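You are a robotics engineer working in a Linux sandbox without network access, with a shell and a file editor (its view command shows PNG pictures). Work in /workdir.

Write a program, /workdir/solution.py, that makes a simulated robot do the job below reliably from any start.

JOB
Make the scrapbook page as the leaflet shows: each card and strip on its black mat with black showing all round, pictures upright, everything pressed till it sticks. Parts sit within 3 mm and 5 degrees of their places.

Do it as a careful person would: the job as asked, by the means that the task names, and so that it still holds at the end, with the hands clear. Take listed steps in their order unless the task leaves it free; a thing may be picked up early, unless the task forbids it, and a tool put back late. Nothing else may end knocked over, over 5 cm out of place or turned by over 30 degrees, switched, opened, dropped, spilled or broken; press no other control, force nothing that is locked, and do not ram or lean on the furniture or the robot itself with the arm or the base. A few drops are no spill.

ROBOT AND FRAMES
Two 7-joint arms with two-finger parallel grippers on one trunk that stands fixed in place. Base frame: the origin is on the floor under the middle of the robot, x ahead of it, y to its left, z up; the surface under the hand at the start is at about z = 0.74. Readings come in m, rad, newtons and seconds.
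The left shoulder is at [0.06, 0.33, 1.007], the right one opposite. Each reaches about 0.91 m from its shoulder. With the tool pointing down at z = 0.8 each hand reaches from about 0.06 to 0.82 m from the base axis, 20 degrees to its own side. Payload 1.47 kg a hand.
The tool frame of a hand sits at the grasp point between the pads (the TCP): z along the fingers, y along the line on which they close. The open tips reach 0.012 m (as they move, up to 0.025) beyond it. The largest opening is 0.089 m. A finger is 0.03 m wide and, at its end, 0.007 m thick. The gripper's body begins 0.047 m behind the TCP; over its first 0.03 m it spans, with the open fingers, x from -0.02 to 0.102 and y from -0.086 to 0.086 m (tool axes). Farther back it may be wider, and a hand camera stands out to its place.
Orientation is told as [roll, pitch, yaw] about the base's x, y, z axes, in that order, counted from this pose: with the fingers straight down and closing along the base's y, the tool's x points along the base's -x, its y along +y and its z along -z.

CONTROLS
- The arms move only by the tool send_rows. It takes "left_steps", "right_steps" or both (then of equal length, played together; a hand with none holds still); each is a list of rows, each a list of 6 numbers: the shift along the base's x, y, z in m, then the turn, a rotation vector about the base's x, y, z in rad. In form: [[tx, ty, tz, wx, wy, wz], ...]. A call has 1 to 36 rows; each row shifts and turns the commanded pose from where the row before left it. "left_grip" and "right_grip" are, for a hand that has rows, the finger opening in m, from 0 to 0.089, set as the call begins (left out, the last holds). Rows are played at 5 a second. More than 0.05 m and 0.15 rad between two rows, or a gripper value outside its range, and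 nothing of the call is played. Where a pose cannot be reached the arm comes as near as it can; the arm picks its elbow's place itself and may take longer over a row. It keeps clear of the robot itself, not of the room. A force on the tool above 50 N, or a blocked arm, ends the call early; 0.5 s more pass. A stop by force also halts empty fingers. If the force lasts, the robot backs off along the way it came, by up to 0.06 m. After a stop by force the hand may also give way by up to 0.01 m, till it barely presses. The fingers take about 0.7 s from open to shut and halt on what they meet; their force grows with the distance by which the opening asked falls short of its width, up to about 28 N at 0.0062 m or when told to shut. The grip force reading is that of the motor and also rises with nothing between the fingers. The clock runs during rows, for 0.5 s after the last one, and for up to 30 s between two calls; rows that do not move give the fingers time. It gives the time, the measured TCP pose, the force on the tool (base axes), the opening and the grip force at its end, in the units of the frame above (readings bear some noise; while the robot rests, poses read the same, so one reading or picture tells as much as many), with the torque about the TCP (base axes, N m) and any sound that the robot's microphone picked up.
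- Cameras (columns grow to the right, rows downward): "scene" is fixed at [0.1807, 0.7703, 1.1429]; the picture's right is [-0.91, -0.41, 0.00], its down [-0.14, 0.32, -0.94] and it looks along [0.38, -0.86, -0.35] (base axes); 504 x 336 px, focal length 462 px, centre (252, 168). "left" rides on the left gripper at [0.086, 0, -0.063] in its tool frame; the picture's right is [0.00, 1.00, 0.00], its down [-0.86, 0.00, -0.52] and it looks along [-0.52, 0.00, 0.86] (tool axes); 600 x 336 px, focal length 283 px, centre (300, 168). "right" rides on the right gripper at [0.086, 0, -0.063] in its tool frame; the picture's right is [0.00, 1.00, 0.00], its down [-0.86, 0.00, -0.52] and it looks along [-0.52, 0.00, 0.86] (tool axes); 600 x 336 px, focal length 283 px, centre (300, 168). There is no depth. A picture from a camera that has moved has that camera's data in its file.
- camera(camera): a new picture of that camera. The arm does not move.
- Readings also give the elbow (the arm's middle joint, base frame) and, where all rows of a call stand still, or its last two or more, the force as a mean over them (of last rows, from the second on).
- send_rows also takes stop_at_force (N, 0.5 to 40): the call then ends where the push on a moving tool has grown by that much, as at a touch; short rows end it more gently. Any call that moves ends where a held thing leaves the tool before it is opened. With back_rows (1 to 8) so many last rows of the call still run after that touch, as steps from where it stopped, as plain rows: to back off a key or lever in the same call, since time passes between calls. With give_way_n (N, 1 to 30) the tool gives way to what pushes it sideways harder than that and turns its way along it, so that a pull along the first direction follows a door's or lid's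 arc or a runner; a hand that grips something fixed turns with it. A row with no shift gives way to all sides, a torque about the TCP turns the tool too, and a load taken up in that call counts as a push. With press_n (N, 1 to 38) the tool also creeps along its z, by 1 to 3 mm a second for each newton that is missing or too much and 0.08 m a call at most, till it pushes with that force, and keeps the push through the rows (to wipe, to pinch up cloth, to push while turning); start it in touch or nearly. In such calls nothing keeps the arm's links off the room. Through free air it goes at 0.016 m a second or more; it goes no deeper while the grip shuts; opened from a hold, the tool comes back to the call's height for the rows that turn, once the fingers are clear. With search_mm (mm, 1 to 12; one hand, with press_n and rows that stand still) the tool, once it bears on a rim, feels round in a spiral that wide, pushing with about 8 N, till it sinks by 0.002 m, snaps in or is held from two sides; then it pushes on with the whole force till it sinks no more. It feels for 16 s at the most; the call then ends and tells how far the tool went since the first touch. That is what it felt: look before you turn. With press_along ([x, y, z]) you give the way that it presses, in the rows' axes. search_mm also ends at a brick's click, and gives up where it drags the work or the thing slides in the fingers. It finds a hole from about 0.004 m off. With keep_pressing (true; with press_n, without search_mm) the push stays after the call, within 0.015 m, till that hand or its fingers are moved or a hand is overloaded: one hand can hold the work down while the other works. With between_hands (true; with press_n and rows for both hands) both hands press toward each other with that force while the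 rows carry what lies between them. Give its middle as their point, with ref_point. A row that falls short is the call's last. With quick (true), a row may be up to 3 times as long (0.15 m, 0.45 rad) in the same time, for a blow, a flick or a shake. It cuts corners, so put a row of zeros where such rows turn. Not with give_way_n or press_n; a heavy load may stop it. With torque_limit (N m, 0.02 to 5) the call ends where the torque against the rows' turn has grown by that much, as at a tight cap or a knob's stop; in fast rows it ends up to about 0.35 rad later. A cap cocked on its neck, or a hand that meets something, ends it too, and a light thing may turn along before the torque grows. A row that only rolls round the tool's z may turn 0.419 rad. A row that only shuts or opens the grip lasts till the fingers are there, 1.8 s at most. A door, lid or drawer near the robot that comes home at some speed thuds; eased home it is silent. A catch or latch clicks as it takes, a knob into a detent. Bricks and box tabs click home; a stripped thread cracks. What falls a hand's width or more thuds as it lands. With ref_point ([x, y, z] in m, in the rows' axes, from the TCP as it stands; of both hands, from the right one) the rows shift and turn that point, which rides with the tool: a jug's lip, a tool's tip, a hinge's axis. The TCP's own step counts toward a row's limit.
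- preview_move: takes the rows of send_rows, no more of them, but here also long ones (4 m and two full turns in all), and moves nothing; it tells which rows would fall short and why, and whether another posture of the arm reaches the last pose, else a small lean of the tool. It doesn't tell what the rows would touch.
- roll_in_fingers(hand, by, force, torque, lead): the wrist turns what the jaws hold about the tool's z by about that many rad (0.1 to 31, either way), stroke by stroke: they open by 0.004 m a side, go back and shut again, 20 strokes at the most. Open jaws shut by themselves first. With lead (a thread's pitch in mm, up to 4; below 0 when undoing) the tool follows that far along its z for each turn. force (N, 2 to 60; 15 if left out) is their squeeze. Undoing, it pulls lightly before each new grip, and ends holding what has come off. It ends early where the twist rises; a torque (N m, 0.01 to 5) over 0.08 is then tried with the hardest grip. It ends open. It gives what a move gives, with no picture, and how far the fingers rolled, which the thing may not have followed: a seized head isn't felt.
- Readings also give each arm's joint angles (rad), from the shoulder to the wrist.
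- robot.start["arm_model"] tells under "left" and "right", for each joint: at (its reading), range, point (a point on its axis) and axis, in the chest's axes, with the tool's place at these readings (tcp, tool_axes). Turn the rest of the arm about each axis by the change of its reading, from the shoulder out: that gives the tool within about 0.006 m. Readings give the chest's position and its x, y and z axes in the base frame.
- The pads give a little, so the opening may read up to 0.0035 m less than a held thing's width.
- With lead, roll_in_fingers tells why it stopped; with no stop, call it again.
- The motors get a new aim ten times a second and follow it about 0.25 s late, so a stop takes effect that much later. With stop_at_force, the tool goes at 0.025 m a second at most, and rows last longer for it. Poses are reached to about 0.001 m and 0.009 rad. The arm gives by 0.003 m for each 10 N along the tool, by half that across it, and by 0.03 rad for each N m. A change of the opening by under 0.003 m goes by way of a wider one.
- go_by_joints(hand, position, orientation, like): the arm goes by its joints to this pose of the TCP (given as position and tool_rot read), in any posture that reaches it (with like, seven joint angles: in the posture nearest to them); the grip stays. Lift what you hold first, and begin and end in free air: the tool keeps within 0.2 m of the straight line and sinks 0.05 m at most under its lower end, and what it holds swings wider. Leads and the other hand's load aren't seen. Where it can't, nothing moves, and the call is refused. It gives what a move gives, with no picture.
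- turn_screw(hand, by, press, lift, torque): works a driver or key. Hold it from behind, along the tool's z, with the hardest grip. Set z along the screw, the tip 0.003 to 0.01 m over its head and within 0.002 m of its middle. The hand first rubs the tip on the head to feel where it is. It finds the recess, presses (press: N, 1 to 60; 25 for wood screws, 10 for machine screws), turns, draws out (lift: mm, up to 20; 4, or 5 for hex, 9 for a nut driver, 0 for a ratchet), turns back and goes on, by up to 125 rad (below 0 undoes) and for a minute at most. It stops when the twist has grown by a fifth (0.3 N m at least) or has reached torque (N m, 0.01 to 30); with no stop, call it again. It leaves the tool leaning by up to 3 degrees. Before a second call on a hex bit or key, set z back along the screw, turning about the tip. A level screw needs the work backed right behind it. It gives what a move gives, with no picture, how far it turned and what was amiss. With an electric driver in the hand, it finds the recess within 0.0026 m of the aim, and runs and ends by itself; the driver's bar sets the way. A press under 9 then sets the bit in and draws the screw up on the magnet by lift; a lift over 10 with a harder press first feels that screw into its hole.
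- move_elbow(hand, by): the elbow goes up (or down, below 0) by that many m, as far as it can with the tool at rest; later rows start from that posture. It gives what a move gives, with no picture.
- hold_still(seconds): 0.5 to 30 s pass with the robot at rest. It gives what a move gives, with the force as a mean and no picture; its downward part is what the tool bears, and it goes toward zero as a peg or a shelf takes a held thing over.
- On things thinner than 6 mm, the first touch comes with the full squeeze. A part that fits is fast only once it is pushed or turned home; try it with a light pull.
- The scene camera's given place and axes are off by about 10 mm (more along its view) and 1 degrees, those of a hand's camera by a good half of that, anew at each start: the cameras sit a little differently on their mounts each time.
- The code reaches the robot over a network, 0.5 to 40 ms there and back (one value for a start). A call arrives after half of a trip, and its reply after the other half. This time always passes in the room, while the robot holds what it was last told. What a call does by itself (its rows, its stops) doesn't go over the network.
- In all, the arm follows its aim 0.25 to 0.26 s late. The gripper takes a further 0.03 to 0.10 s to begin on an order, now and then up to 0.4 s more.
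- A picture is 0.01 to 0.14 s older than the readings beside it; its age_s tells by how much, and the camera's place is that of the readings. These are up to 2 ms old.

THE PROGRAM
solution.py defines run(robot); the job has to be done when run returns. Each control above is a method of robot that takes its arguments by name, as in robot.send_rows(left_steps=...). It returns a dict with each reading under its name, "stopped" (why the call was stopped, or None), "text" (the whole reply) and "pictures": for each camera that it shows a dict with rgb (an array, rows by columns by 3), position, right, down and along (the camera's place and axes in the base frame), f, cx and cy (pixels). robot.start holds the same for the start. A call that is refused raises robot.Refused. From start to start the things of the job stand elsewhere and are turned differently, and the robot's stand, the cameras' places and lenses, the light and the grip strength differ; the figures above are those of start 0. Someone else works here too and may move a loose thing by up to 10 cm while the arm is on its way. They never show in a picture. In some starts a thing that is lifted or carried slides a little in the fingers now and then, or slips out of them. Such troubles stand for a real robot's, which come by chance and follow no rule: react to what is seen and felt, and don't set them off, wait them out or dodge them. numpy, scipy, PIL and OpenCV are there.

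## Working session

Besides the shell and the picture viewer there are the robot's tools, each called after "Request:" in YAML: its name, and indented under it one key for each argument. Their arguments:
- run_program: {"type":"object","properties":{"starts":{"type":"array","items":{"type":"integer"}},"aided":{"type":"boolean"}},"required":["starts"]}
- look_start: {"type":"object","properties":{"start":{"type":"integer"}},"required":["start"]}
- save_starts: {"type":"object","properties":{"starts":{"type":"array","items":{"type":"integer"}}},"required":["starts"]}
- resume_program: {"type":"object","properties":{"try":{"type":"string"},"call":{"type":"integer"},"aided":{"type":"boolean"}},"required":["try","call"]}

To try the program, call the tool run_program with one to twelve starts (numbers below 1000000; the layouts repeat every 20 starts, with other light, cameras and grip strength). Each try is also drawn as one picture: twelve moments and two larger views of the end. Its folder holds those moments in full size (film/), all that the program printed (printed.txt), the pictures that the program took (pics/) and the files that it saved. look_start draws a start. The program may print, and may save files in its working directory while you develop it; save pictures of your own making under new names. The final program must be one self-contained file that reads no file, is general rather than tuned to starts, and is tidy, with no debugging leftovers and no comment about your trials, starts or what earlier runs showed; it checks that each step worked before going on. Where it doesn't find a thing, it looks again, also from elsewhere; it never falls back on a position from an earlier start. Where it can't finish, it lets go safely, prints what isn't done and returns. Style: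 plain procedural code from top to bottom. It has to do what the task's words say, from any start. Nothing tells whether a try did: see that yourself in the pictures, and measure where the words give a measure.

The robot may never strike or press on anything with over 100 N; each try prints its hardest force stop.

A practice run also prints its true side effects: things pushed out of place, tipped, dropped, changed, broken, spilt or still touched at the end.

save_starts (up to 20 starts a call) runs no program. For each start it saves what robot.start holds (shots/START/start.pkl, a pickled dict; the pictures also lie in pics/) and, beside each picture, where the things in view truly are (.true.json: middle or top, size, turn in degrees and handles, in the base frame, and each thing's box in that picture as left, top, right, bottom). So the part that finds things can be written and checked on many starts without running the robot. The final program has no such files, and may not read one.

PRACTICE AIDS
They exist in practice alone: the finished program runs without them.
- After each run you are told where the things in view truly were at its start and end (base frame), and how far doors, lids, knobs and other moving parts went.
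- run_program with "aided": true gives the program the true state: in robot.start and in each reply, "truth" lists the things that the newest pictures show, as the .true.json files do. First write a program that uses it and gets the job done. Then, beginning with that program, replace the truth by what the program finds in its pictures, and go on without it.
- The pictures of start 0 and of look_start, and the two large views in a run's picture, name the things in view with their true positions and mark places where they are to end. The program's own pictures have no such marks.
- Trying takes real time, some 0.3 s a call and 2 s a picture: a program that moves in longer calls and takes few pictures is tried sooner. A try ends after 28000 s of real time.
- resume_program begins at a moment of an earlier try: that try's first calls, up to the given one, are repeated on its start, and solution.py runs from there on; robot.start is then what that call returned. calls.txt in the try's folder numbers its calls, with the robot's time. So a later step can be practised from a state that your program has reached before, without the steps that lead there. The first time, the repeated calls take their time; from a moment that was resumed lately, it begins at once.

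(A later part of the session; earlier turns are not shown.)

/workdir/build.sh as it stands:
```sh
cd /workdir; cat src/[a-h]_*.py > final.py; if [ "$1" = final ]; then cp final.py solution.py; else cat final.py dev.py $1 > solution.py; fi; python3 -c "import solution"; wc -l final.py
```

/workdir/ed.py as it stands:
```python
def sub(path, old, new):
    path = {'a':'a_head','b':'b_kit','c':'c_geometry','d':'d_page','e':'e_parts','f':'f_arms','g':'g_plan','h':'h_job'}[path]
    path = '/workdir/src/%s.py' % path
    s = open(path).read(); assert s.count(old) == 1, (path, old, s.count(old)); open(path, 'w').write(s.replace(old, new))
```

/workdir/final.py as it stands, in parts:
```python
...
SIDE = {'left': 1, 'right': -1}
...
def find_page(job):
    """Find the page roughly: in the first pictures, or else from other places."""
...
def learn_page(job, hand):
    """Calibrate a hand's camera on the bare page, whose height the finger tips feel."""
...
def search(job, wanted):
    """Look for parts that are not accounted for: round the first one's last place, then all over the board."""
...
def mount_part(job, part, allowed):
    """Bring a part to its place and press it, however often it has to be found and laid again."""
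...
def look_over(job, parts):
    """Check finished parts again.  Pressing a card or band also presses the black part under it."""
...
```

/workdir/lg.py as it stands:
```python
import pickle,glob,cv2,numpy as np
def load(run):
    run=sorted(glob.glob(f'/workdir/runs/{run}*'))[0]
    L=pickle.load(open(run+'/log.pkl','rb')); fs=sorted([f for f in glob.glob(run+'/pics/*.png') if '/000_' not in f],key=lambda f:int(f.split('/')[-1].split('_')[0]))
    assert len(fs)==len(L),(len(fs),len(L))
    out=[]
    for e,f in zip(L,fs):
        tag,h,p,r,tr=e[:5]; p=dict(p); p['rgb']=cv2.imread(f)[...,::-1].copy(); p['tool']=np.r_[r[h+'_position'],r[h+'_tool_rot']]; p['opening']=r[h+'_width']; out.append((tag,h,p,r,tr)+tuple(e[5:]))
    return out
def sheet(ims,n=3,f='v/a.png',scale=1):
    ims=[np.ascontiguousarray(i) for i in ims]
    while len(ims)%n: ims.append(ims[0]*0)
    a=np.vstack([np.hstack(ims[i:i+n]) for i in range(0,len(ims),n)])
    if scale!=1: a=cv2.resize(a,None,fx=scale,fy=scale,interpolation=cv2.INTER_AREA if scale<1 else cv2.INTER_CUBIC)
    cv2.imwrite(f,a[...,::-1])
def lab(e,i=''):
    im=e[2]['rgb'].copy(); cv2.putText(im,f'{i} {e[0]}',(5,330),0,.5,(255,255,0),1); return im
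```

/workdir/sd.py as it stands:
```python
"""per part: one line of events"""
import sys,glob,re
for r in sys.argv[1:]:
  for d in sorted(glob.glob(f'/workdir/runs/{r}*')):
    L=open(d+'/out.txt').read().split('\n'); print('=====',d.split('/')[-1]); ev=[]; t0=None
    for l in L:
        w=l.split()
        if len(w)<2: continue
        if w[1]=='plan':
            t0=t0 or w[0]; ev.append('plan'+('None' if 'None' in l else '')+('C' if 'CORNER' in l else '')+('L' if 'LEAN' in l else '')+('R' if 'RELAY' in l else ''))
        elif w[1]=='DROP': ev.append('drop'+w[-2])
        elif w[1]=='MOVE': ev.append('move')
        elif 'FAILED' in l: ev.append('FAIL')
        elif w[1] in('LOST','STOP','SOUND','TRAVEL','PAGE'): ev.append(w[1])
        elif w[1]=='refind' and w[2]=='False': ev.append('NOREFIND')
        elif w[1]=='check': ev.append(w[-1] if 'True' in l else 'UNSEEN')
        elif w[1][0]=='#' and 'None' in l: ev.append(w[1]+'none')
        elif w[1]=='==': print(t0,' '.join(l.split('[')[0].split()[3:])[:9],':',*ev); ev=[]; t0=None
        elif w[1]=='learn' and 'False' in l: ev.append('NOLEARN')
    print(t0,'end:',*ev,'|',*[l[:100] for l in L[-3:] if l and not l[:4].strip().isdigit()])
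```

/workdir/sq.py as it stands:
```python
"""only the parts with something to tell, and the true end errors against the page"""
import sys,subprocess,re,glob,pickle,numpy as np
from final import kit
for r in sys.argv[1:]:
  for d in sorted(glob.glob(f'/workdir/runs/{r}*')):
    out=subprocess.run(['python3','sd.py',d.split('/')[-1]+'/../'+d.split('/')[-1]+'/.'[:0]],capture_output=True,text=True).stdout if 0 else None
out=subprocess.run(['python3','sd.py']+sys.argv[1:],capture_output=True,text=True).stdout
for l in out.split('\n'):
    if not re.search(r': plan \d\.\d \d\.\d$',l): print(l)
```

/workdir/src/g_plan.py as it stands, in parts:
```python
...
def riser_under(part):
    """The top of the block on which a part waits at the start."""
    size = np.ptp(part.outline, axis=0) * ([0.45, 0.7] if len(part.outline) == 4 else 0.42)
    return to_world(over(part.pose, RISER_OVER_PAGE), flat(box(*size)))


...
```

Request:
run_program:
  starts: [60,62,63,64,87,75,78,45]
  aided: true

```text
start 60: the program ran to its end; ended at 1001 s after 820 calls; force stops 0; side effects: none; picture: runs/062_start60/film.png
truly, at the start (base frame, m): thin black strip middle [0.62, 0.185, 0.756], turned 0.0 degrees; orange pattern strip middle [0.62, 0.13, 0.756], turned 0.0 degrees; small black mat middle [0.695, -0.392, 0.756], turned -90.0 degrees; small beach print middle [0.695, -0.278, 0.756], turned -90.0 degrees; small black mat middle [0.585, -0.392, 0.756], turned -90.0 degrees; motto card middle [0.585, -0.278, 0.756], turned -90.0 degrees; small black mat middle [0.475, -0.392, 0.756], turned -90.0 degrees; small hills print middle [0.475, -0.278, 0.756], turned -90.0 degrees; broad black strip middle [0.62, 0.314, 0.756], turned 0.0 degrees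; grey marbled band middle [0.62, 0.246, 0.756], turned 0.0 degrees; gold chipboard star middle [0.462, 0.145, 0.757], turned -90.0 degrees; brown chipboard compass middle [0.46, 0.215, 0.756], turned -90.0 degrees; red chipboard aeroplane middle [0.46, 0.285, 0.757], turned -90.0 degrees; polka-dot album page middle [0.58, -0.06, 0.747], turned -90.0 degrees; pink project board middle [0.58, -0.06, 0.747], turned -90.0 degrees
truly, at the end (base frame, m): thin black strip middle [0.667, -0.059, 0.75], turned -90.0 degrees; orange pattern strip middle [0.667, -0.06, 0.754], turned -90.0 degrees; small black mat middle [0.591, -0.153, 0.75], turned -90.0 degrees; small beach print middle [0.591, 0.034, 0.754], turned -91.0 degrees; small black mat middle [0.591, 0.035, 0.75], turned -90.0 degrees; motto card middle [0.591, -0.06, 0.754], turned -90.0 degrees; small black mat middle [0.591, -0.06, 0.75], turned -90.0 degrees; small hills print middle [0.591, -0.154, 0.754], turned -90.0 degrees; broad black strip middle [0.51, -0.061, 0.75], turned -90.0 degrees; grey marbled band middle [0.511, -0.059, 0.754], turned -90.0 degrees; gold chipboard star middle [0.46, -0.169, 0.75], turned -91.0 degrees; brown chipboard compass middle [0.457, 0.05, 0.75], turned -92.0 degrees
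The page is finished.

start 62: the program ran to its end; ended at 971 s after 789 calls; force stops 0; side effects: none; picture: runs/062_start62/film.png
truly, at the start (base frame, m): thin black strip middle [0.57, 0.285, 0.756], turned 0.0 degrees; orange pattern strip middle [0.57, 0.23, 0.756], turned 0.0 degrees; small black mat middle [0.645, -0.292, 0.756], turned -90.0 degrees; small beach print middle [0.645, -0.178, 0.756], turned -90.0 degrees; small black mat middle [0.535, -0.292, 0.756], turned -90.0 degrees; motto card middle [0.535, -0.178, 0.756], turned -90.0 degrees; small black mat middle [0.425, -0.292, 0.756], turned -90.0 degrees; small hills print middle [0.425, -0.178, 0.756], turned -90.0 degrees; broad black strip middle [0.57, 0.414, 0.756], turned 0.0 degrees; grey marbled band middle [0.57, 0.346, 0.756], turned 0.0 degrees; gold chipboard star middle [0.412, 0.245, 0.757], turned -90.0 degrees; brown chipboard compass middle [0.41, 0.315, 0.756], turned -90.0 degrees; red chipboard aeroplane middle [0.41, 0.385, 0.757], turned -90.0 degrees; polka-dot album page middle [0.53, 0.04, 0.747], turned -90.0 degrees; pink project board middle [0.53, 0.04, 0.747], turned -90.0 degrees
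truly, at the end (base frame, m): thin black strip middle [0.618, 0.04, 0.75], turned -90.0 degrees; orange pattern strip middle [0.618, 0.04, 0.754], turned -90.0 degrees; small black mat middle [0.541, -0.053, 0.75], turned -90.0 degrees; small beach print middle [0.541, 0.134, 0.754], turned -90.0 degrees; small black mat middle [0.542, 0.041, 0.75], turned -90.0 degrees; motto card middle [0.541, 0.04, 0.754], turned -90.0 degrees; small black mat middle [0.541, 0.134, 0.75], turned -91.0 degrees; small hills print middle [0.54, -0.054, 0.754], turned -91.0 degrees; broad black strip middle [0.461, 0.04, 0.75], turned -90.0 degrees; grey marbled band middle [0.461, 0.041, 0.754], turned -90.0 degrees; gold chipboard star middle [0.41, -0.07, 0.75], turned -90.0 degrees; brown chipboard compass middle [0.407, 0.149, 0.75], turned -90.0 degrees; red chipboard aeroplane middle [0.659, -0.075, 0.75], turned -90.0 degrees
The page is finished.

start 63: the program ran to its end; ended at 1008 s after 817 calls; force stops 0; side effects: none; picture: runs/062_start63/film.png
truly, at the start (base frame, m): thin black strip middle [0.62, 0.285, 0.756], turned 0.0 degrees; orange pattern strip middle [0.62, 0.23, 0.756], turned 0.0 degrees; small black mat middle [0.695, -0.292, 0.756], turned -90.0 degrees; small beach print middle [0.695, -0.178, 0.756], turned -90.0 degrees; small black mat middle [0.585, -0.292, 0.756], turned -90.0 degrees; motto card middle [0.585, -0.178, 0.756], turned -90.0 degrees; small black mat middle [0.475, -0.292, 0.756], turned -90.0 degrees; small hills print middle [0.475, -0.178, 0.756], turned -90.0 degrees; broad black strip middle [0.62, 0.414, 0.756], turned 0.0 degrees; grey marbled band middle [0.62, 0.346, 0.756], turned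 0.0 degrees; gold chipboard star middle [0.462, 0.245, 0.757], turned -90.0 degrees; brown chipboard compass middle [0.46, 0.315, 0.756], turned -90.0 degrees; red chipboard aeroplane middle [0.46, 0.385, 0.757], turned -90.0 degrees; polka-dot album page middle [0.58, 0.04, 0.747], turned -90.0 degrees; pink project board middle [0.58, 0.04, 0.747], turned -90.0 degrees
truly, at the end (base frame, m): thin black strip middle [0.667, 0.04, 0.75], turned -90.0 degrees; orange pattern strip middle [0.667, 0.04, 0.754], turned -90.0 degrees; small black mat middle [0.592, -0.054, 0.75], turned -91.0 degrees; small beach print middle [0.591, 0.135, 0.754], turned -90.0 degrees; small black mat middle [0.591, 0.134, 0.75], turned -90.0 degrees; motto card middle [0.59, 0.04, 0.754], turned -90.0 degrees; small black mat middle [0.591, 0.041, 0.75], turned -90.0 degrees; small hills print middle [0.592, -0.054, 0.754], turned -91.0 degrees; broad black strip middle [0.512, 0.04, 0.75], turned -90.0 degrees; grey marbled band middle [0.511, 0.04, 0.754], turned -90.0 degrees; gold chipboard star middle [0.459, -0.07, 0.75], turned -90.0 degrees; brown chipboard compass middle [0.457, 0.149, 0.75], turned -91.0 degrees; red chipboard aeroplane middle [0.708, -0.075, 0.75], turned -90.0 degrees
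The page is finished.

start 64: the program ran to its end; ended at 1109 s after 909 calls; force stops 0; side effects: none; picture: runs/062_start64/film.png
truly, at the start (base frame, m): thin black strip middle [0.57, 0.235, 0.756], turned 0.0 degrees; orange pattern strip middle [0.57, 0.18, 0.756], turned 0.0 degrees; small black mat middle [0.645, -0.342, 0.756], turned -90.0 degrees; small beach print middle [0.645, -0.228, 0.756], turned -90.0 degrees; small black mat middle [0.535, -0.342, 0.756], turned -90.0 degrees; motto card middle [0.535, -0.228, 0.756], turned -90.0 degrees; small black mat middle [0.425, -0.342, 0.756], turned -90.0 degrees; small hills print middle [0.425, -0.228, 0.756], turned -90.0 degrees; broad black strip middle [0.57, 0.364, 0.756], turned 0.0 degrees; grey marbled band middle [0.57, 0.296, 0.756], turned 0.0 degrees; gold chipboard star middle [0.412, 0.195, 0.757], turned -90.0 degrees; brown chipboard compass middle [0.41, 0.265, 0.756], turned -90.0 degrees; red chipboard aeroplane middle [0.41, 0.335, 0.757], turned -90.0 degrees; polka-dot album page middle [0.53, -0.01, 0.747], turned -90.0 degrees; pink project board middle [0.53, -0.01, 0.747], turned -90.0 degrees
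truly, at the end (base frame, m): thin black strip middle [0.617, -0.01, 0.75], turned -90.0 degrees; orange pattern strip middle [0.617, -0.01, 0.754], turned -90.0 degrees; small black mat middle [0.541, -0.103, 0.75], turned -91.0 degrees; small beach print middle [0.541, 0.085, 0.754], turned -90.0 degrees; small black mat middle [0.541, -0.009, 0.75], turned -91.0 degrees; motto card middle [0.541, -0.009, 0.754], turned -91.0 degrees; small black mat middle [0.541, 0.085, 0.75], turned -90.0 degrees; small hills print middle [0.541, -0.104, 0.754], turned -90.0 degrees; broad black strip middle [0.462, -0.01, 0.75], turned -90.0 degrees; grey marbled band middle [0.462, -0.01, 0.754], turned -90.0 degrees; gold chipboard star middle [0.41, -0.121, 0.75], turned -90.0 degrees; brown chipboard compass middle [0.407, 0.1, 0.75], turned -91.0 degrees; red chipboard aeroplane middle [0.658, -0.125, 0.75], turned -89.0 degrees
The page is finished.

start 87: the program ran to its end; ended at 1092 s after 898 calls; force stops 0; side effects: none; picture: runs/062_start87/film.png
truly, at the start (base frame, m): thin black strip middle [0.62, 0.335, 0.756], turned 0.0 degrees; orange pattern strip middle [0.62, 0.28, 0.756], turned 0.0 degrees; small black mat middle [0.695, -0.242, 0.756], turned -90.0 degrees; small beach print middle [0.695, -0.128, 0.756], turned -90.0 degrees; small black mat middle [0.585, -0.242, 0.756], turned -90.0 degrees; motto card middle [0.585, -0.128, 0.756], turned -90.0 degrees; small black mat middle [0.475, -0.242, 0.756], turned -90.0 degrees; small hills print middle [0.475, -0.128, 0.756], turned -90.0 degrees; broad black strip middle [0.62, 0.464, 0.756], turned 0.0 degrees; grey marbled band middle [0.62, 0.396, 0.756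], turned 0.0 degrees; gold chipboard star middle [0.462, 0.295, 0.757], turned -90.0 degrees; brown chipboard compass middle [0.46, 0.365, 0.756], turned -90.0 degrees; red chipboard aeroplane middle [0.46, 0.435, 0.757], turned -90.0 degrees; polka-dot album page middle [0.58, 0.09, 0.747], turned -90.0 degrees; pink project board middle [0.58, 0.09, 0.747], turned -90.0 degrees
truly, at the end (base frame, m): thin black strip middle [0.667, 0.091, 0.75], turned -90.0 degrees; orange pattern strip middle [0.667, 0.092, 0.754], turned -90.0 degrees; small black mat middle [0.591, -0.003, 0.75], turned -90.0 degrees; small beach print middle [0.59, 0.184, 0.754], turned -90.0 degrees; small black mat middle [0.591, 0.091, 0.75], turned -90.0 degrees; motto card middle [0.591, 0.091, 0.754], turned -89.0 degrees; small black mat middle [0.59, 0.185, 0.75], turned -90.0 degrees; small hills print middle [0.591, -0.002, 0.754], turned -91.0 degrees; broad black strip middle [0.51, 0.092, 0.75], turned -90.0 degrees; grey marbled band middle [0.51, 0.092, 0.754], turned -90.0 degrees; gold chipboard star middle [0.46, -0.019, 0.75], turned -90.0 degrees; brown chipboard compass middle [0.457, 0.2, 0.75], turned -90.0 degrees; red chipboard aeroplane middle [0.707, -0.023, 0.751], turned -89.0 degrees
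The page is finished.

start 75: the program ran to its end; ended at 1045 s after 858 calls; force stops 0; side effects: none; picture: runs/062_start75/film.png
truly, at the start (base frame, m): thin black strip middle [0.52, 0.235, 0.756], turned 0.0 degrees; orange pattern strip middle [0.52, 0.18, 0.756], turned 0.0 degrees; small black mat middle [0.595, -0.342, 0.756], turned -90.0 degrees; small beach print middle [0.595, -0.228, 0.756], turned -90.0 degrees; small black mat middle [0.485, -0.342, 0.756], turned -90.0 degrees; motto card middle [0.485, -0.228, 0.756], turned -90.0 degrees; small black mat middle [0.375, -0.342, 0.756], turned -90.0 degrees; small hills print middle [0.375, -0.228, 0.756], turned -90.0 degrees; broad black strip middle [0.52, 0.364, 0.756], turned 0.0 degrees; grey marbled band middle [0.52, 0.296, 0.756], turned 0.0 degrees; gold chipboard star middle [0.362, 0.195, 0.757], turned -90.0 degrees; brown chipboard compass middle [0.36, 0.265, 0.756], turned -90.0 degrees; red chipboard aeroplane middle [0.36, 0.335, 0.757], turned -90.0 degrees; polka-dot album page middle [0.48, -0.01, 0.747], turned -90.0 degrees; pink project board middle [0.48, -0.01, 0.747], turned -90.0 degrees; scrapbook page leaflet middle [0.783, -0.106, 0.873], turned -93.0 degrees
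truly, at the end (base frame, m): thin black strip middle [0.567, -0.01, 0.75], turned -90.0 degrees; orange pattern strip middle [0.566, -0.01, 0.754], turned -90.0 degrees; small black mat middle [0.49, -0.103, 0.75], turned -90.0 degrees; small beach print middle [0.49, 0.085, 0.754], turned -90.0 degrees; small black mat middle [0.491, 0.085, 0.75], turned -90.0 degrees; motto card middle [0.491, -0.01, 0.754], turned -90.0 degrees; small black mat middle [0.491, -0.009, 0.75], turned -90.0 degrees; small hills print middle [0.491, -0.104, 0.754], turned -89.0 degrees; broad black strip middle [0.411, -0.01, 0.75], turned -90.0 degrees; grey marbled band middle [0.411, -0.01, 0.754], turned -90.0 degrees; brown chipboard compass middle [0.357, 0.1, 0.75], turned -91.0 degrees; red chipboard aeroplane middle [0.609, -0.125, 0.75], turned -90.0 degrees
The page is finished.

start 78: the program ran to its end; ended at 1003 s after 810 calls; force stops 0; side effects: none; picture: runs/062_start78/film.png
truly, at the start (base frame, m): thin black strip middle [0.62, 0.235, 0.756], turned 0.0 degrees; orange pattern strip middle [0.62, 0.18, 0.756], turned 0.0 degrees; small black mat middle [0.695, -0.342, 0.756], turned -90.0 degrees; small beach print middle [0.695, -0.228, 0.756], turned -90.0 degrees; small black mat middle [0.585, -0.342, 0.756], turned -90.0 degrees; motto card middle [0.585, -0.228, 0.756], turned -90.0 degrees; small black mat middle [0.475, -0.342, 0.756], turned -90.0 degrees; small hills print middle [0.475, -0.228, 0.756], turned -90.0 degrees; broad black strip middle [0.62, 0.364, 0.756], turned 0.0 degrees; grey marbled band middle [0.62, 0.296, 0.756], turned 0.0 degrees; gold chipboard star middle [0.462, 0.195, 0.757],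 turned -90.0 degrees; brown chipboard compass middle [0.46, 0.265, 0.756], turned -90.0 degrees; red chipboard aeroplane middle [0.46, 0.335, 0.757], turned -90.0 degrees; polka-dot album page middle [0.58, -0.01, 0.747], turned -90.0 degrees; pink project board middle [0.58, -0.01, 0.747], turned -90.0 degrees
truly, at the end (base frame, m): thin black strip middle [0.668, -0.01, 0.75], turned -90.0 degrees; orange pattern strip middle [0.668, -0.009, 0.754], turned -90.0 degrees; small black mat middle [0.591, -0.103, 0.75], turned -90.0 degrees; small beach print middle [0.591, 0.084, 0.754], turned -90.0 degrees; small black mat middle [0.591, 0.085, 0.75], turned -90.0 degrees; motto card middle [0.591, -0.009, 0.754], turned -90.0 degrees; small black mat middle [0.591, -0.009, 0.75], turned -90.0 degrees; small hills print middle [0.591, -0.103, 0.754], turned -90.0 degrees; broad black strip middle [0.51, -0.01, 0.75], turned -90.0 degrees; grey marbled band middle [0.511, -0.01, 0.754], turned -90.0 degrees; gold chipboard star middle [0.459, -0.12, 0.75], turned -90.0 degrees; brown chipboard compass middle [0.458, 0.1, 0.75], turned -92.0 degrees; red chipboard aeroplane middle [0.708, -0.124, 0.751], turned -90.0 degrees
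The page is finished.

start 45: the program ran to its end; ended at 993 s after 808 calls; force stops 0; side effects: none; picture: runs/062_start45/film.png
truly, at the start (base frame, m): thin black strip middle [0.57, 0.285, 0.756], turned 0.0 degrees; orange pattern strip middle [0.57, 0.23, 0.756], turned 0.0 degrees; small black mat middle [0.645, -0.292, 0.756], turned -90.0 degrees; small beach print middle [0.645, -0.178, 0.756], turned -90.0 degrees; small black mat middle [0.535, -0.292, 0.756], turned -90.0 degrees; motto card middle [0.535, -0.178, 0.756], turned -90.0 degrees; small black mat middle [0.425, -0.292, 0.756], turned -90.0 degrees; small hills print middle [0.425, -0.178, 0.756], turned -90.0 degrees; broad black strip middle [0.57, 0.414, 0.756], turned 0.0 degrees; grey marbled band middle [0.57, 0.346, 0.756], turned 0.0 degrees; gold chipboard star middle [0.412, 0.245, 0.757], turned -90.0 degrees; brown chipboard compass middle [0.41, 0.315, 0.756], turned -90.0 degrees; red chipboard aeroplane middle [0.41, 0.385, 0.757], turned -90.0 degrees; polka-dot album page middle [0.53, 0.04, 0.747], turned -90.0 degrees; pink project board middle [0.53, 0.04, 0.747], turned -90.0 degrees
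truly, at the end (base frame, m): thin black strip middle [0.617, 0.039, 0.75], turned -90.0 degrees; orange pattern strip middle [0.616, 0.039, 0.754], turned -90.0 degrees; small black mat middle [0.541, -0.053, 0.75], turned -90.0 degrees; small beach print middle [0.541, 0.134, 0.754], turned -90.0 degrees; small black mat middle [0.54, 0.04, 0.75], turned -90.0 degrees; motto card middle [0.54, 0.04, 0.754], turned -90.0 degrees; small black mat middle [0.541, 0.134, 0.75], turned -90.0 degrees; small hills print middle [0.541, -0.054, 0.754], turned -90.0 degrees; broad black strip middle [0.46, 0.038, 0.75], turned -90.0 degrees; grey marbled band middle [0.461, 0.039, 0.754], turned -90.0 degrees; gold chipboard star middle [0.409, -0.07, 0.75], turned -90.0 degrees; brown chipboard compass middle [0.407, 0.15, 0.75], turned -91.0 degrees; red chipboard aeroplane middle [0.658, -0.075, 0.751], turned -89.0 degrees
The page is finished.
```

```bash
cd /workdir; python3 sq.py 062; grep -h CLINGS runs/062*/out.txt
```

```text
===== 062_start45
730 aeroplane : planR 302.4 plan 1.5 1.6
None end: 0.8 1.0 0.5 1.1 0.9 1.1 1.1 0.4 | The page is finished.
===== 062_start60
750 aeroplane : planR 302.3 plan 0.9 1.2
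None end: 1.0 0.7 0.8 1.3 0.6 1.0 1.5 1.2 | The page is finished.
===== 062_start62
728 aeroplane : planR 303.1 plan 1.1 1.3
None end: 1.0 1.2 1.8 1.0 1.2 1.1 0.8 0.7 | The page is finished.
===== 062_start63
754 aeroplane : planR 302.0 plan 0.4 0.4
None end: 1.1 1.2 1.5 0.9 0.7 0.7 1.5 0.7 | The page is finished.
===== 062_start64
656 orange st : plan 1.3 #98none #99none UNSEEN plan 0.8 0.8
858 aeroplane : planR 302.0 plan 1.5 1.4
None end: 1.0 1.7 0.9 1.1 1.0 1.0 1.1 0.7 | The page is finished.
===== 062_start75
485 motto car : plan 3.0 plan 1.0 1.1
785 aeroplane : planR 301.5 plan 1.5 2.0
None end: 1.3 0.9 1.2 0.4 0.8 1.8 0.9 0.5 | The page is finished.
===== 062_start78
750 aeroplane : planR 302.3 plan 0.5 0.7
None end: 0.3 0.6 0.9 0.8 1.9 0.7 2.0 0.7 | The page is finished.
===== 062_start87
762 aeroplane : planR 302.5 plan 0.6 7.6 plan 1.5 1.1
None end: 0.9 1.1 1.3 1.2 1.5 1.3 0.4 1.2 | The page is finished.

 732    CLINGS #94 orange strip 1.00 0.00 / 0.00 0.00 | [87. 69.  4.  0.]
 744    CLINGS #95 orange strip 0.00 0.00 / 0.00 0.00 | [87. 69.  4.  0.]
 861    CLINGS #105 aeroplane 1.00 1.00 / 0.00 0.00 | [ 123.  -115.    10.5  -10. ] tilt 14
```

```bash
cd /workdir; sed -n '/plan orange/,/== done orange/p' runs/062_start64/out.txt | cut -c1-170; echo; sed -n '/^ 84[0-9].*check aero/,/== done aero/p' runs/062_start87/out.txt | cut -c1-170; python3 l2.py 062_start64 91 92 93 94 95 96 97 98 99
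```

```text
 656  plan orange strip left 4 cost 12.7 tips [  75.1  190.     3.     0.     0.  -180. ] 
 667   #87 inspect orange strip [ 39.2 190.2   6.2  -0.1   0.   90. ] | [ 39. 190.   6.  90.]
 670    settle True  [ 0.1  0.2 -0.6  0. ]
 675  picked 0.0233 20.0 [ 35.    0.  -23.5  -0.1  -0.2 -90. ]
 680   #88 carry orange strip [86.8 -0.5 11.6 -0.2 -0.2 -0.4] | [87.  0. 11.  0.]
 685    settle True  [-0.4 -0.4  0.4  0.2]
 691    settle True  [ 0.2 -0.4 -0.1 -0.1]
 691  laid [86.4  0.2 -0.3] tip z 5.1 [-1.2, -0.2, 1.2]
 696   #89 check orange strip [86.6  0.5  4.  -0.1 -0.  -0.3] | [87.  0.  4.  0.]
 696  check orange strip True off 1.3
 703    pressing [-1.3, 0.6, 14.5]
 704    pushed 7.6 0 then 14.3
 709    stays #91 orange strip 0.64 0.00 / 0.55 0.00 | [87.  1. 44.  0.]
 715    pressing [-0.7, 0.5, 15.1]
 716    pushed 7.5 0 then 15.4
 721    stays #93 orange strip 1.00 0.00 / 1.00 0.00 | [87. 69.  4.  0.]
 729    pressing [-0.4, -1.0, 15.7]
 730    pushed 3.6 0 then 8.8
 732    CLINGS #94 orange strip 1.00 0.00 / 0.00 0.00 | [87. 69.  4.  0.]
 738    pressing [-0.9, -0.4, 14.5]
 742    pushed 3.7 0.012 then 9.2
 744    CLINGS #95 orange strip 0.00 0.00 / 0.00 0.00 | [87. 69.  4.  0.]
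 750    pressing [-3.8, 0.6, 15.6]
 753    pushed 3.6 0.024 then 8.6
 758    stays #97 orange strip 0.55 0.00 / 0.62 0.00 | [87. 69.  4.  0.]
 760   #98 check orange strip None | [87. 69.  4.  0.]
 764   #99 check orange strip None | [87. 69.  4.  0.]
 764  check orange strip False off 1.3
 777   #100 search orange strip [87.  68.8  4.4 -0.1 -0.  -0.2] | [87. 69.  4.  0.]
 777  plan orange strip left 34 cost 12.1 tips [ 87.1 103.8   4.    0.    0.  -90.2] 
 794   #102 inspect orange strip [87.  69.2  4.5 -0.   0.  -0.2] | [87. 69.  4.  0.]
 797    settle True  [ 0.4  0.   0.  -0.1]
 802  picked 0.0231 27.6 [ 35.3  -0.  -25.    0.1   0.6  89.5]
 806   #103 carry orange strip [85.5  0.4 10.1 -0.2  0.3  0. ] | [86.  0.  9.  0.]
 810    settle True  [-0.1  0.1  0.6  0.2]
 812    settle True  [-0.2  0.1  0.5  0.2]
 812  laid [86.   0.3  0. ] tip z 5.7 [-0.1, 0.3, 0.5]
 817   #104 check orange strip [85.7 -0.4  4.   0.   0.  -0.2] | [86.  0.  4.  0.]
 817  check orange strip True off 0.8
 824    pressing [-0.9, 1.6, 14.6]
 826    pushed 7.7 0 then 14.9
 830    stays #106 orange strip 1.00 0.00 / 1.00 0.00 | [86.  0.  4.  0.]
 836    pressing [-1.6, 1.1, 15.2]
 837    pushed 7.4 0 then 14.4
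 842    stays #108 orange strip 0.35 1.00 / 0.70 1.00 | [86. -1.  4.  0.]
 849    pressing [-0.8, 1.0, 16.2]
 851    pushed 7.5 0 then 13.0
 855    stays #110 orange strip 1.00 0.00 / 1.00 0.00 | [86. -1.  4.  0.]
 858   #111 check orange strip [85.7 -0.4  4.   0.1  0.  -0.2] | [86. -1.  4.  0.]
 858  check orange strip True off 0.8
 858 == done orange strip [-0.3 -0.4  0.   0.   0.  -0.2]

 845   #104 check aeroplane [ 126.8 -114.9   -0.2   -0.     0.     0.4] | [ 127.  -114.    -0.5    0. ]
 845  check aeroplane True off 0.6
 857    pressing [-1.6, -1.5, 15.8]
 859    pushed 4.8 0 then 9.3
 861    CLINGS #105 aeroplane 1.00 1.00 / 0.00 0.00 | [ 123.  -115.    10.5  -10. ] tilt 14
 867    pressing [0.1, 0.4, 14.9]
 870    pushed 4.6 0.012 then 9.6
 875    stays #107 aeroplane 0.30 0.80 / 1.00 1.00 | [ 125.  -114.    -0.5  -10. ]
 877   #108 check aeroplane [ 125.2 -114.5   -0.4   -0.     0.   -10.1] | [ 125.  -114.    -0.5  -10. ]
 877  check aeroplane True off 7.6
 877  plan aeroplane right 22 cost 9.2 tips [ 125.2 -114.6    0.     0.     0.   -10.1] 
 886   #110 inspect aeroplane [ 125.6 -114.3   -1.1   -0.1   -0.   -10.1] | [ 125.  -114.    -0.5  -10. ]
 890    settle True  [ 0.   0.2 -0.4  0.4]
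 895  picked 0.0419 27.6 [ -1.    0.1 -25.4  -0.2   0.3   0.1]
 898   #111 carry aeroplane [ 126.  -114.8    6.5   -0.5   -0.5   -0.7] | [ 125.  -115.     7.5    0. ]
 903    settle True  [ 0.7 -0.1 -0.1 -0.3]
 907    settle True  [-0.3  0.2 -0.6  0.3]
 907  laid [ 126.7 -114.2    0.3] tip z 1.3 [-0.6, 0.9, -0.7]
 912   #112 check aeroplane [ 125.9 -114.3   -0.2   -0.     0.     0.7] | [ 126.  -114.    -0.5    1. ]
 912  check aeroplane True off 1.5
 927    pressing [-2.9, -0.2, 15.6]
 928    pushed 4.6 0 then 8.9
 933    stays #114 aeroplane 0.73 0.27 / 1.00 1.00 | [ 126.  -114.     0.5    1. ]
 935   #115 check aeroplane [ 126.1 -114.5   -0.5   -0.     0.     0.4] | [ 126.  -114.     0.5    1. ]
 935  check aeroplane True off 1.1
 935 == done aeroplane [-0.9  0.1  0.   0.   0.   0.4]
```

View /workdir/v/a.png

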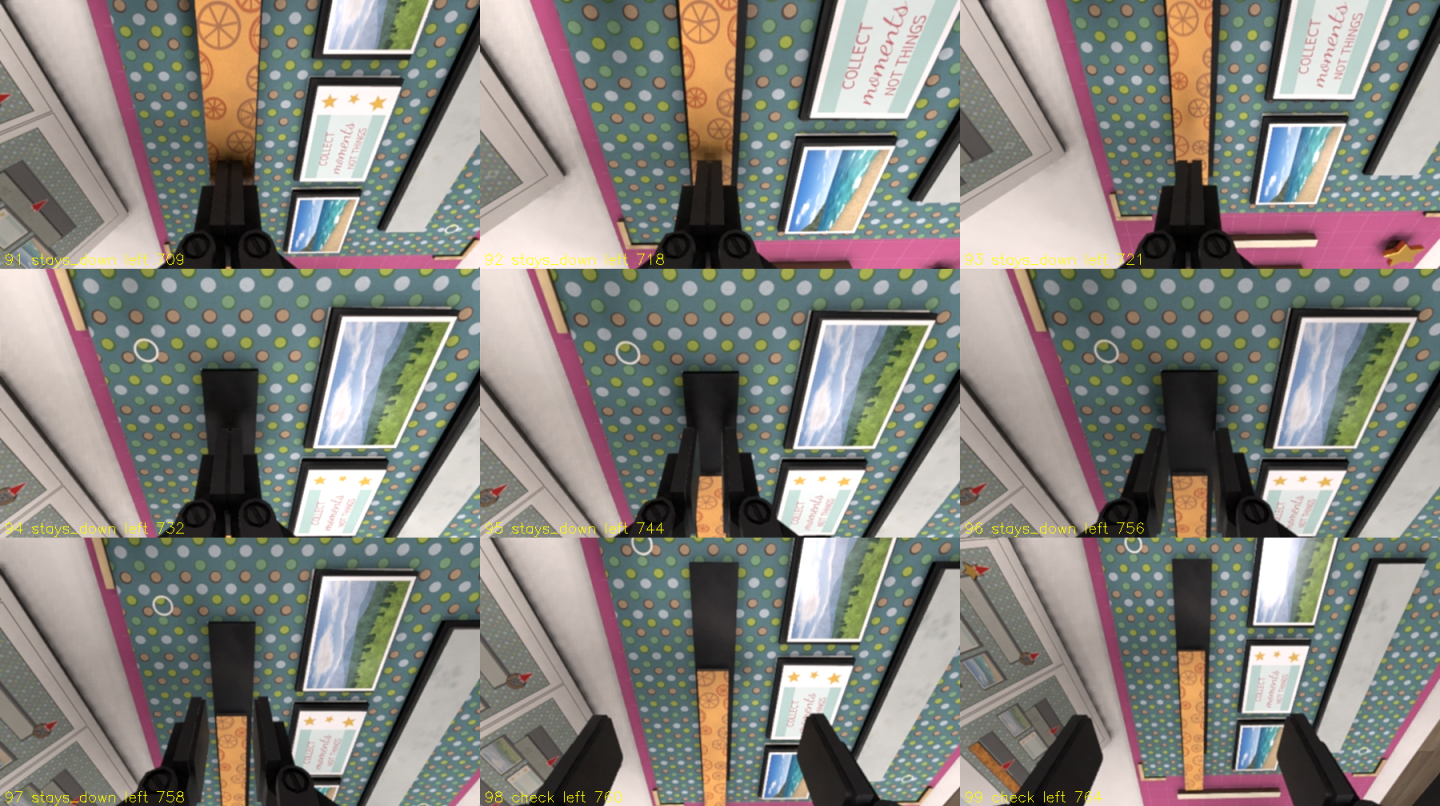

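```bash
cd /workdir; python3 - <<'E'
import glob,re,collections
lo=collections.defaultdict(list); hi=collections.defaultdict(list)
for f in glob.glob('runs/058*/out.txt')+glob.glob('runs/062*/out.txt'):
    for l in open(f):
        m=re.search(r'stays #\d+ (.*?) (\d\.\d\d) (\d\.\d\d) / (\d\.\d\d) (\d\.\d\d)',l)
        if m: lo[m[1]].append(max(m[2],m[3])); hi[m[1]].append(max(m[4],m[5]))
for k in lo: print(k,len(lo[k]),sorted(lo[k])[:4],sorted(hi[k])[:4])
E
```

```text
left mat 12 ['1.00', '1.00', '1.00', '1.00'] ['1.00', '1.00', '1.00', '1.00']
middle mat 12 ['1.00', '1.00', '1.00', '1.00'] ['1.00', '1.00', '1.00', '1.00']
right mat 12 ['1.00', '1.00', '1.00', '1.00'] ['1.00', '1.00', '1.00', '1.00']
broad black strip 36 ['0.94', '1.00', '1.00', '1.00'] ['1.00', '1.00', '1.00', '1.00']
thin black strip 36 ['1.00', '1.00', '1.00', '1.00'] ['1.00', '1.00', '1.00', '1.00']
beach print 12 ['1.00', '1.00', '1.00', '1.00'] ['1.00', '1.00', '1.00', '1.00']
motto card 12 ['1.00', '1.00', '1.00', '1.00'] ['1.00', '1.00', '1.00', '1.00']
hills print 12 ['1.00', '1.00', '1.00', '1.00'] ['1.00', '1.00', '1.00', '1.00']
grey band 36 ['1.00', '1.00', '1.00', '1.00'] ['1.00', '1.00', '1.00', '1.00']
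orange strip 42 ['0.55', '0.64', '0.67', '1.00'] ['0.55', '0.62', '0.87', '1.00']
aeroplane 13 ['0.73', '0.73', '0.73', '0.73'] ['1.00', '1.00', '1.00', '1.00']
compass 12 ['0.96', '0.97', '0.97', '1.00'] ['1.00', '1.00', '1.00', '1.00']
star 17 ['0.76', '0.86', '0.98', '0.98'] ['1.00', '1.00', '1.00', '1.00']
```

```bash
cd /workdir; python3 - <<'E'
from ed import sub
sub('h','for lift in (0.012, 0.04):','for lift, enough in ((0.012, 0.4), (0.04, 0.8)):')
sub('h','if shares.max() < 0.4:','if shares.max() < enough:')
E
cat > xc10.py <<'E'
def make_page(job):
    find_page(job); [learn_page(job, h) for h in SIDE]; search(job, job.parts); job.risers = [riser_under(p) for p in job.parts if p.seen]
    for k in (4, 9, 10, 11, 12): mount_part(job, job.parts[k], .002)
    for n in range(70):
        mount_part(job, job.parts[10], .0025)
        if n % 5 == 0: mount_part(job, job.parts[9], .0025); mount_part(job, job.parts[11], .0025)
    look_over(job, [p for p in job.parts if p.done])
E
sh build.sh xc10.py; cat xdrop.py
```

```text
1192 final.py

_rng = np.random.default_rng(); _dropped = {}; _lay0 = lay; _P = 0.75
def lay(job, part, plan, held):
    if _dropped.get(part.name, 0) < 1 and _rng.random() < _P:
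        _dropped[part.name] = _dropped.get(part.name, 0) + 1
        hand = plan.hand; here = tool(job, hand); goal = compose(plan.goal, relative(held, np.zeros(6))) + UP * (height_map(job, part).max() + CARRY_CLEARANCE - plan.goal[2])
        _, bearing, wrist = np.subtract(stretch(job, hand, goal), stretch(job, hand, here))
        d = goal - here; d[5] = SIDE[hand] * (wrist - bearing); f = _rng.uniform(-.05, 1.05); f = min(max(f, 0), 1)
        glide(job, hand, here + f * d)
        f2 = min(1, f + .04 / (np.linalg.norm(d[:2]) + 1e-3))
        glide(job, hand, here + f2 * d, .012, opening=plan.width + .004)
        send(job, hand, [STILL] * 3, plan.width - SQUEEZE)
        _say(' DROP', part.name, 'at %.2f' % f, job.reading[hand + '_width'])
        part.pose = compose(tool(job, hand), held)
        return False
    return _lay0(job, part, plan, held)
```

Request:
run_program:
  starts: [41,52,55,27]
  aided: true

```text
start 41: the program ran to its end; ended at 3091 s after 2600 calls; force stops 0; side effects: none; picture: runs/063_start41/film.png
truly, at the start (base frame, m): thin black strip middle [0.42, 0.135, 0.756], turned 0.0 degrees; orange pattern strip middle [0.42, 0.08, 0.756], turned 0.0 degrees; small black mat middle [0.495, -0.442, 0.756], turned -90.0 degrees; small beach print middle [0.495, -0.328, 0.756], turned -90.0 degrees; small black mat middle [0.385, -0.442, 0.756], turned -90.0 degrees; motto card middle [0.385, -0.328, 0.756], turned -90.0 degrees; small black mat middle [0.275, -0.442, 0.756], turned -90.0 degrees; small hills print middle [0.275, -0.328, 0.756], turned -90.0 degrees; broad black strip middle [0.42, 0.264, 0.756], turned 0.0 degrees; grey marbled band middle [0.42, 0.196, 0.756], turned 0.0 degrees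; gold chipboard star middle [0.262, 0.095, 0.757], turned -90.0 degrees; brown chipboard compass middle [0.26, 0.165, 0.756], turned -90.0 degrees; red chipboard aeroplane middle [0.26, 0.235, 0.757], turned -90.0 degrees; polka-dot album page middle [0.38, -0.11, 0.747], turned -90.0 degrees; pink project board middle [0.38, -0.11, 0.747], turned -90.0 degrees; scrapbook page leaflet middle [0.712, -0.187, 0.873], turned -88.0 degrees
truly, at the end (base frame, m): thin black strip middle [0.464, -0.108, 0.75], turned -91.0 degrees; orange pattern strip middle [0.466, -0.107, 0.754], turned -90.0 degrees; small black mat middle [0.496, -0.441, 0.756], turned -90.0 degrees; small beach print middle [0.496, -0.327, 0.756], turned -90.0 degrees; small black mat middle [0.386, -0.441, 0.756], turned -90.0 degrees; motto card middle [0.386, -0.327, 0.756], turned -90.0 degrees; small black mat middle [0.276, -0.441, 0.756], turned -90.0 degrees; small hills print middle [0.276, -0.327, 0.756], turned -90.0 degrees; broad black strip middle [0.421, 0.265, 0.756], turned 0.0 degrees; grey marbled band middle [0.421, 0.197, 0.756], turned 0.0 degrees; gold chipboard star middle [0.259, -0.219, 0.75], turned -90.0 degrees; brown chipboard compass middle [0.257, 0.001, 0.75], turned -91.0 degrees; red chipboard aeroplane middle [0.507, -0.223, 0.751], turned -90.0 degrees
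Not done: left mat, middle mat, right mat, broad black strip, beach print, motto card, hills print, grey band

start 52: the program ran to its end; ended at 2819 s after 2444 calls; force stops 0; side effects: none; picture: runs/063_start52/film.png
truly, at the start (base frame, m): thin black strip middle [0.52, 0.185, 0.756], turned 0.0 degrees; orange pattern strip middle [0.52, 0.13, 0.756], turned 0.0 degrees; small black mat middle [0.595, -0.392, 0.756], turned -90.0 degrees; small beach print middle [0.595, -0.278, 0.756], turned -90.0 degrees; small black mat middle [0.485, -0.392, 0.756], turned -90.0 degrees; motto card middle [0.485, -0.278, 0.756], turned -90.0 degrees; small black mat middle [0.375, -0.392, 0.756], turned -90.0 degrees; small hills print middle [0.375, -0.278, 0.756], turned -90.0 degrees; broad black strip middle [0.52, 0.314, 0.756], turned 0.0 degrees; grey marbled band middle [0.52, 0.246, 0.756], turned 0.0 degrees; gold chipboard star middle [0.362, 0.145, 0.757], turned -90.0 degrees; brown chipboard compass middle [0.36, 0.215, 0.756], turned -90.0 degrees; red chipboard aeroplane middle [0.36, 0.285, 0.757], turned -90.0 degrees; polka-dot album page middle [0.48, -0.06, 0.747], turned -90.0 degrees; pink project board middle [0.48, -0.06, 0.747], turned -90.0 degrees; scrapbook page leaflet middle [0.81, -0.024, 0.873], turned -92.0 degrees
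truly, at the end (base frame, m): thin black strip middle [0.571, -0.06, 0.75], turned -90.0 degrees; orange pattern strip middle [0.568, -0.057, 0.754], turned -90.0 degrees; small black mat middle [0.597, -0.391, 0.756], turned -90.0 degrees; small beach print middle [0.597, -0.277, 0.756], turned -90.0 degrees; small black mat middle [0.487, -0.391, 0.756], turned -90.0 degrees; motto card middle [0.487, -0.277, 0.756], turned -90.0 degrees; small black mat middle [0.377, -0.391, 0.756], turned -90.0 degrees; small hills print middle [0.377, -0.277, 0.756], turned -90.0 degrees; broad black strip middle [0.521, 0.315, 0.756], turned 0.0 degrees; grey marbled band middle [0.521, 0.247, 0.756], turned 0.0 degrees; brown chipboard compass middle [0.359, 0.051, 0.75], turned -90.0 degrees; red chipboard aeroplane middle [0.61, -0.173, 0.75], turned -90.0 degrees
Not done: left mat, middle mat, right mat, broad black strip, beach print, motto card, hills print, grey band

start 55: the program ran to its end; ended at 3131 s after 2607 calls; force stops 0; side effects: none; picture: runs/063_start55/film.png
truly, at the start (base frame, m): thin black strip middle [0.52, 0.235, 0.756], turned 0.0 degrees; orange pattern strip middle [0.52, 0.18, 0.756], turned 0.0 degrees; small black mat middle [0.595, -0.342, 0.756], turned -90.0 degrees; small beach print middle [0.595, -0.228, 0.756], turned -90.0 degrees; small black mat middle [0.485, -0.342, 0.756], turned -90.0 degrees; motto card middle [0.485, -0.228, 0.756], turned -90.0 degrees; small black mat middle [0.375, -0.342, 0.756], turned -90.0 degrees; small hills print middle [0.375, -0.228, 0.756], turned -90.0 degrees; broad black strip middle [0.52, 0.364, 0.756], turned 0.0 degrees; grey marbled band middle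 [0.52, 0.296, 0.756], turned 0.0 degrees; gold chipboard star middle [0.362, 0.195, 0.757], turned -90.0 degrees; brown chipboard compass middle [0.36, 0.265, 0.756], turned -90.0 degrees; red chipboard aeroplane middle [0.36, 0.335, 0.757], turned -90.0 degrees; polka-dot album page middle [0.48, -0.01, 0.747], turned -90.0 degrees; pink project board middle [0.48, -0.01, 0.747], turned -90.0 degrees; scrapbook page leaflet middle [0.783, -0.106, 0.873], turned -93.0 degrees
truly, at the end (base frame, m): thin black strip middle [0.568, -0.009, 0.75], turned -90.0 degrees; orange pattern strip middle [0.569, -0.008, 0.754], turned -90.0 degrees; small black mat middle [0.597, -0.341, 0.756], turned -90.0 degrees; small beach print middle [0.597, -0.227, 0.756], turned -90.0 degrees; small black mat middle [0.487, -0.341, 0.756], turned -90.0 degrees; motto card middle [0.487, -0.227, 0.756], turned -90.0 degrees; small black mat middle [0.377, -0.341, 0.756], turned -90.0 degrees; small hills print middle [0.377, -0.227, 0.756], turned -90.0 degrees; broad black strip middle [0.521, 0.365, 0.756], turned 0.0 degrees; grey marbled band middle [0.521, 0.297, 0.756], turned 0.0 degrees; gold chipboard star middle [0.361, -0.119, 0.75], turned -90.0 degrees; brown chipboard compass middle [0.359, 0.101, 0.75], turned -91.0 degrees; red chipboard aeroplane middle [0.609, -0.123, 0.751], turned -90.0 degrees
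Not done: left mat, middle mat, right mat, broad black strip, beach print, motto card, hills print, grey band

start 27: the program ran to its end; ended at 491 s after 370 calls; force stops 0; side effects: none; picture: runs/063_start27/film.png
truly, at the start (base frame, m): thin black strip middle [0.62, 0.335, 0.756], turned 0.0 degrees; orange pattern strip middle [0.62, 0.28, 0.756], turned 0.0 degrees; small black mat middle [0.695, -0.242, 0.756], turned -90.0 degrees; small beach print middle [0.695, -0.128, 0.756], turned -90.0 degrees; small black mat middle [0.585, -0.242, 0.756], turned -90.0 degrees; motto card middle [0.585, -0.128, 0.756], turned -90.0 degrees; small black mat middle [0.475, -0.242, 0.756], turned -90.0 degrees; small hills print middle [0.475, -0.128, 0.756], turned -90.0 degrees; broad black strip middle [0.62, 0.464, 0.756], turned 0.0 degrees; grey marbled band middle [0.62, 0.396, 0.756], turned 0.0 degrees; gold chipboard star middle [0.462, 0.295, 0.757], turned -90.0 degrees; brown chipboard compass middle [0.46, 0.365, 0.756], turned -90.0 degrees; red chipboard aeroplane middle [0.46, 0.435, 0.757], turned -90.0 degrees; polka-dot album page middle [0.58, 0.09, 0.747], turned -90.0 degrees; pink project board middle [0.58, 0.09, 0.747], turned -90.0 degrees
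truly, at the end (base frame, m): thin black strip middle [0.666, 0.09, 0.75], turned -90.0 degrees; orange pattern strip middle [0.666, 0.09, 0.754], turned -90.0 degrees; small black mat middle [0.695, -0.242, 0.756], turned -90.0 degrees; small beach print middle [0.695, -0.128, 0.756], turned -90.0 degrees; small black mat middle [0.585, -0.242, 0.756], turned -90.0 degrees; motto card middle [0.585, -0.128, 0.756], turned -90.0 degrees; small black mat middle [0.475, -0.242, 0.756], turned -90.0 degrees; broad black strip middle [0.62, 0.464, 0.756], turned 0.0 degrees; grey marbled band middle [0.62, 0.396, 0.756], turned 0.0 degrees; gold chipboard star middle [0.462, 0.295, 0.757], turned -90.0 degrees; brown chipboard compass middle [0.46, 0.365, 0.756], turned -90.0 degrees; red chipboard aeroplane middle [0.709, 0.004, 0.75], turned -74.0 degrees
Not done: left mat, middle mat, right mat, broad black strip, beach print, motto card, hills print, grey band, aeroplane, compass, star
```

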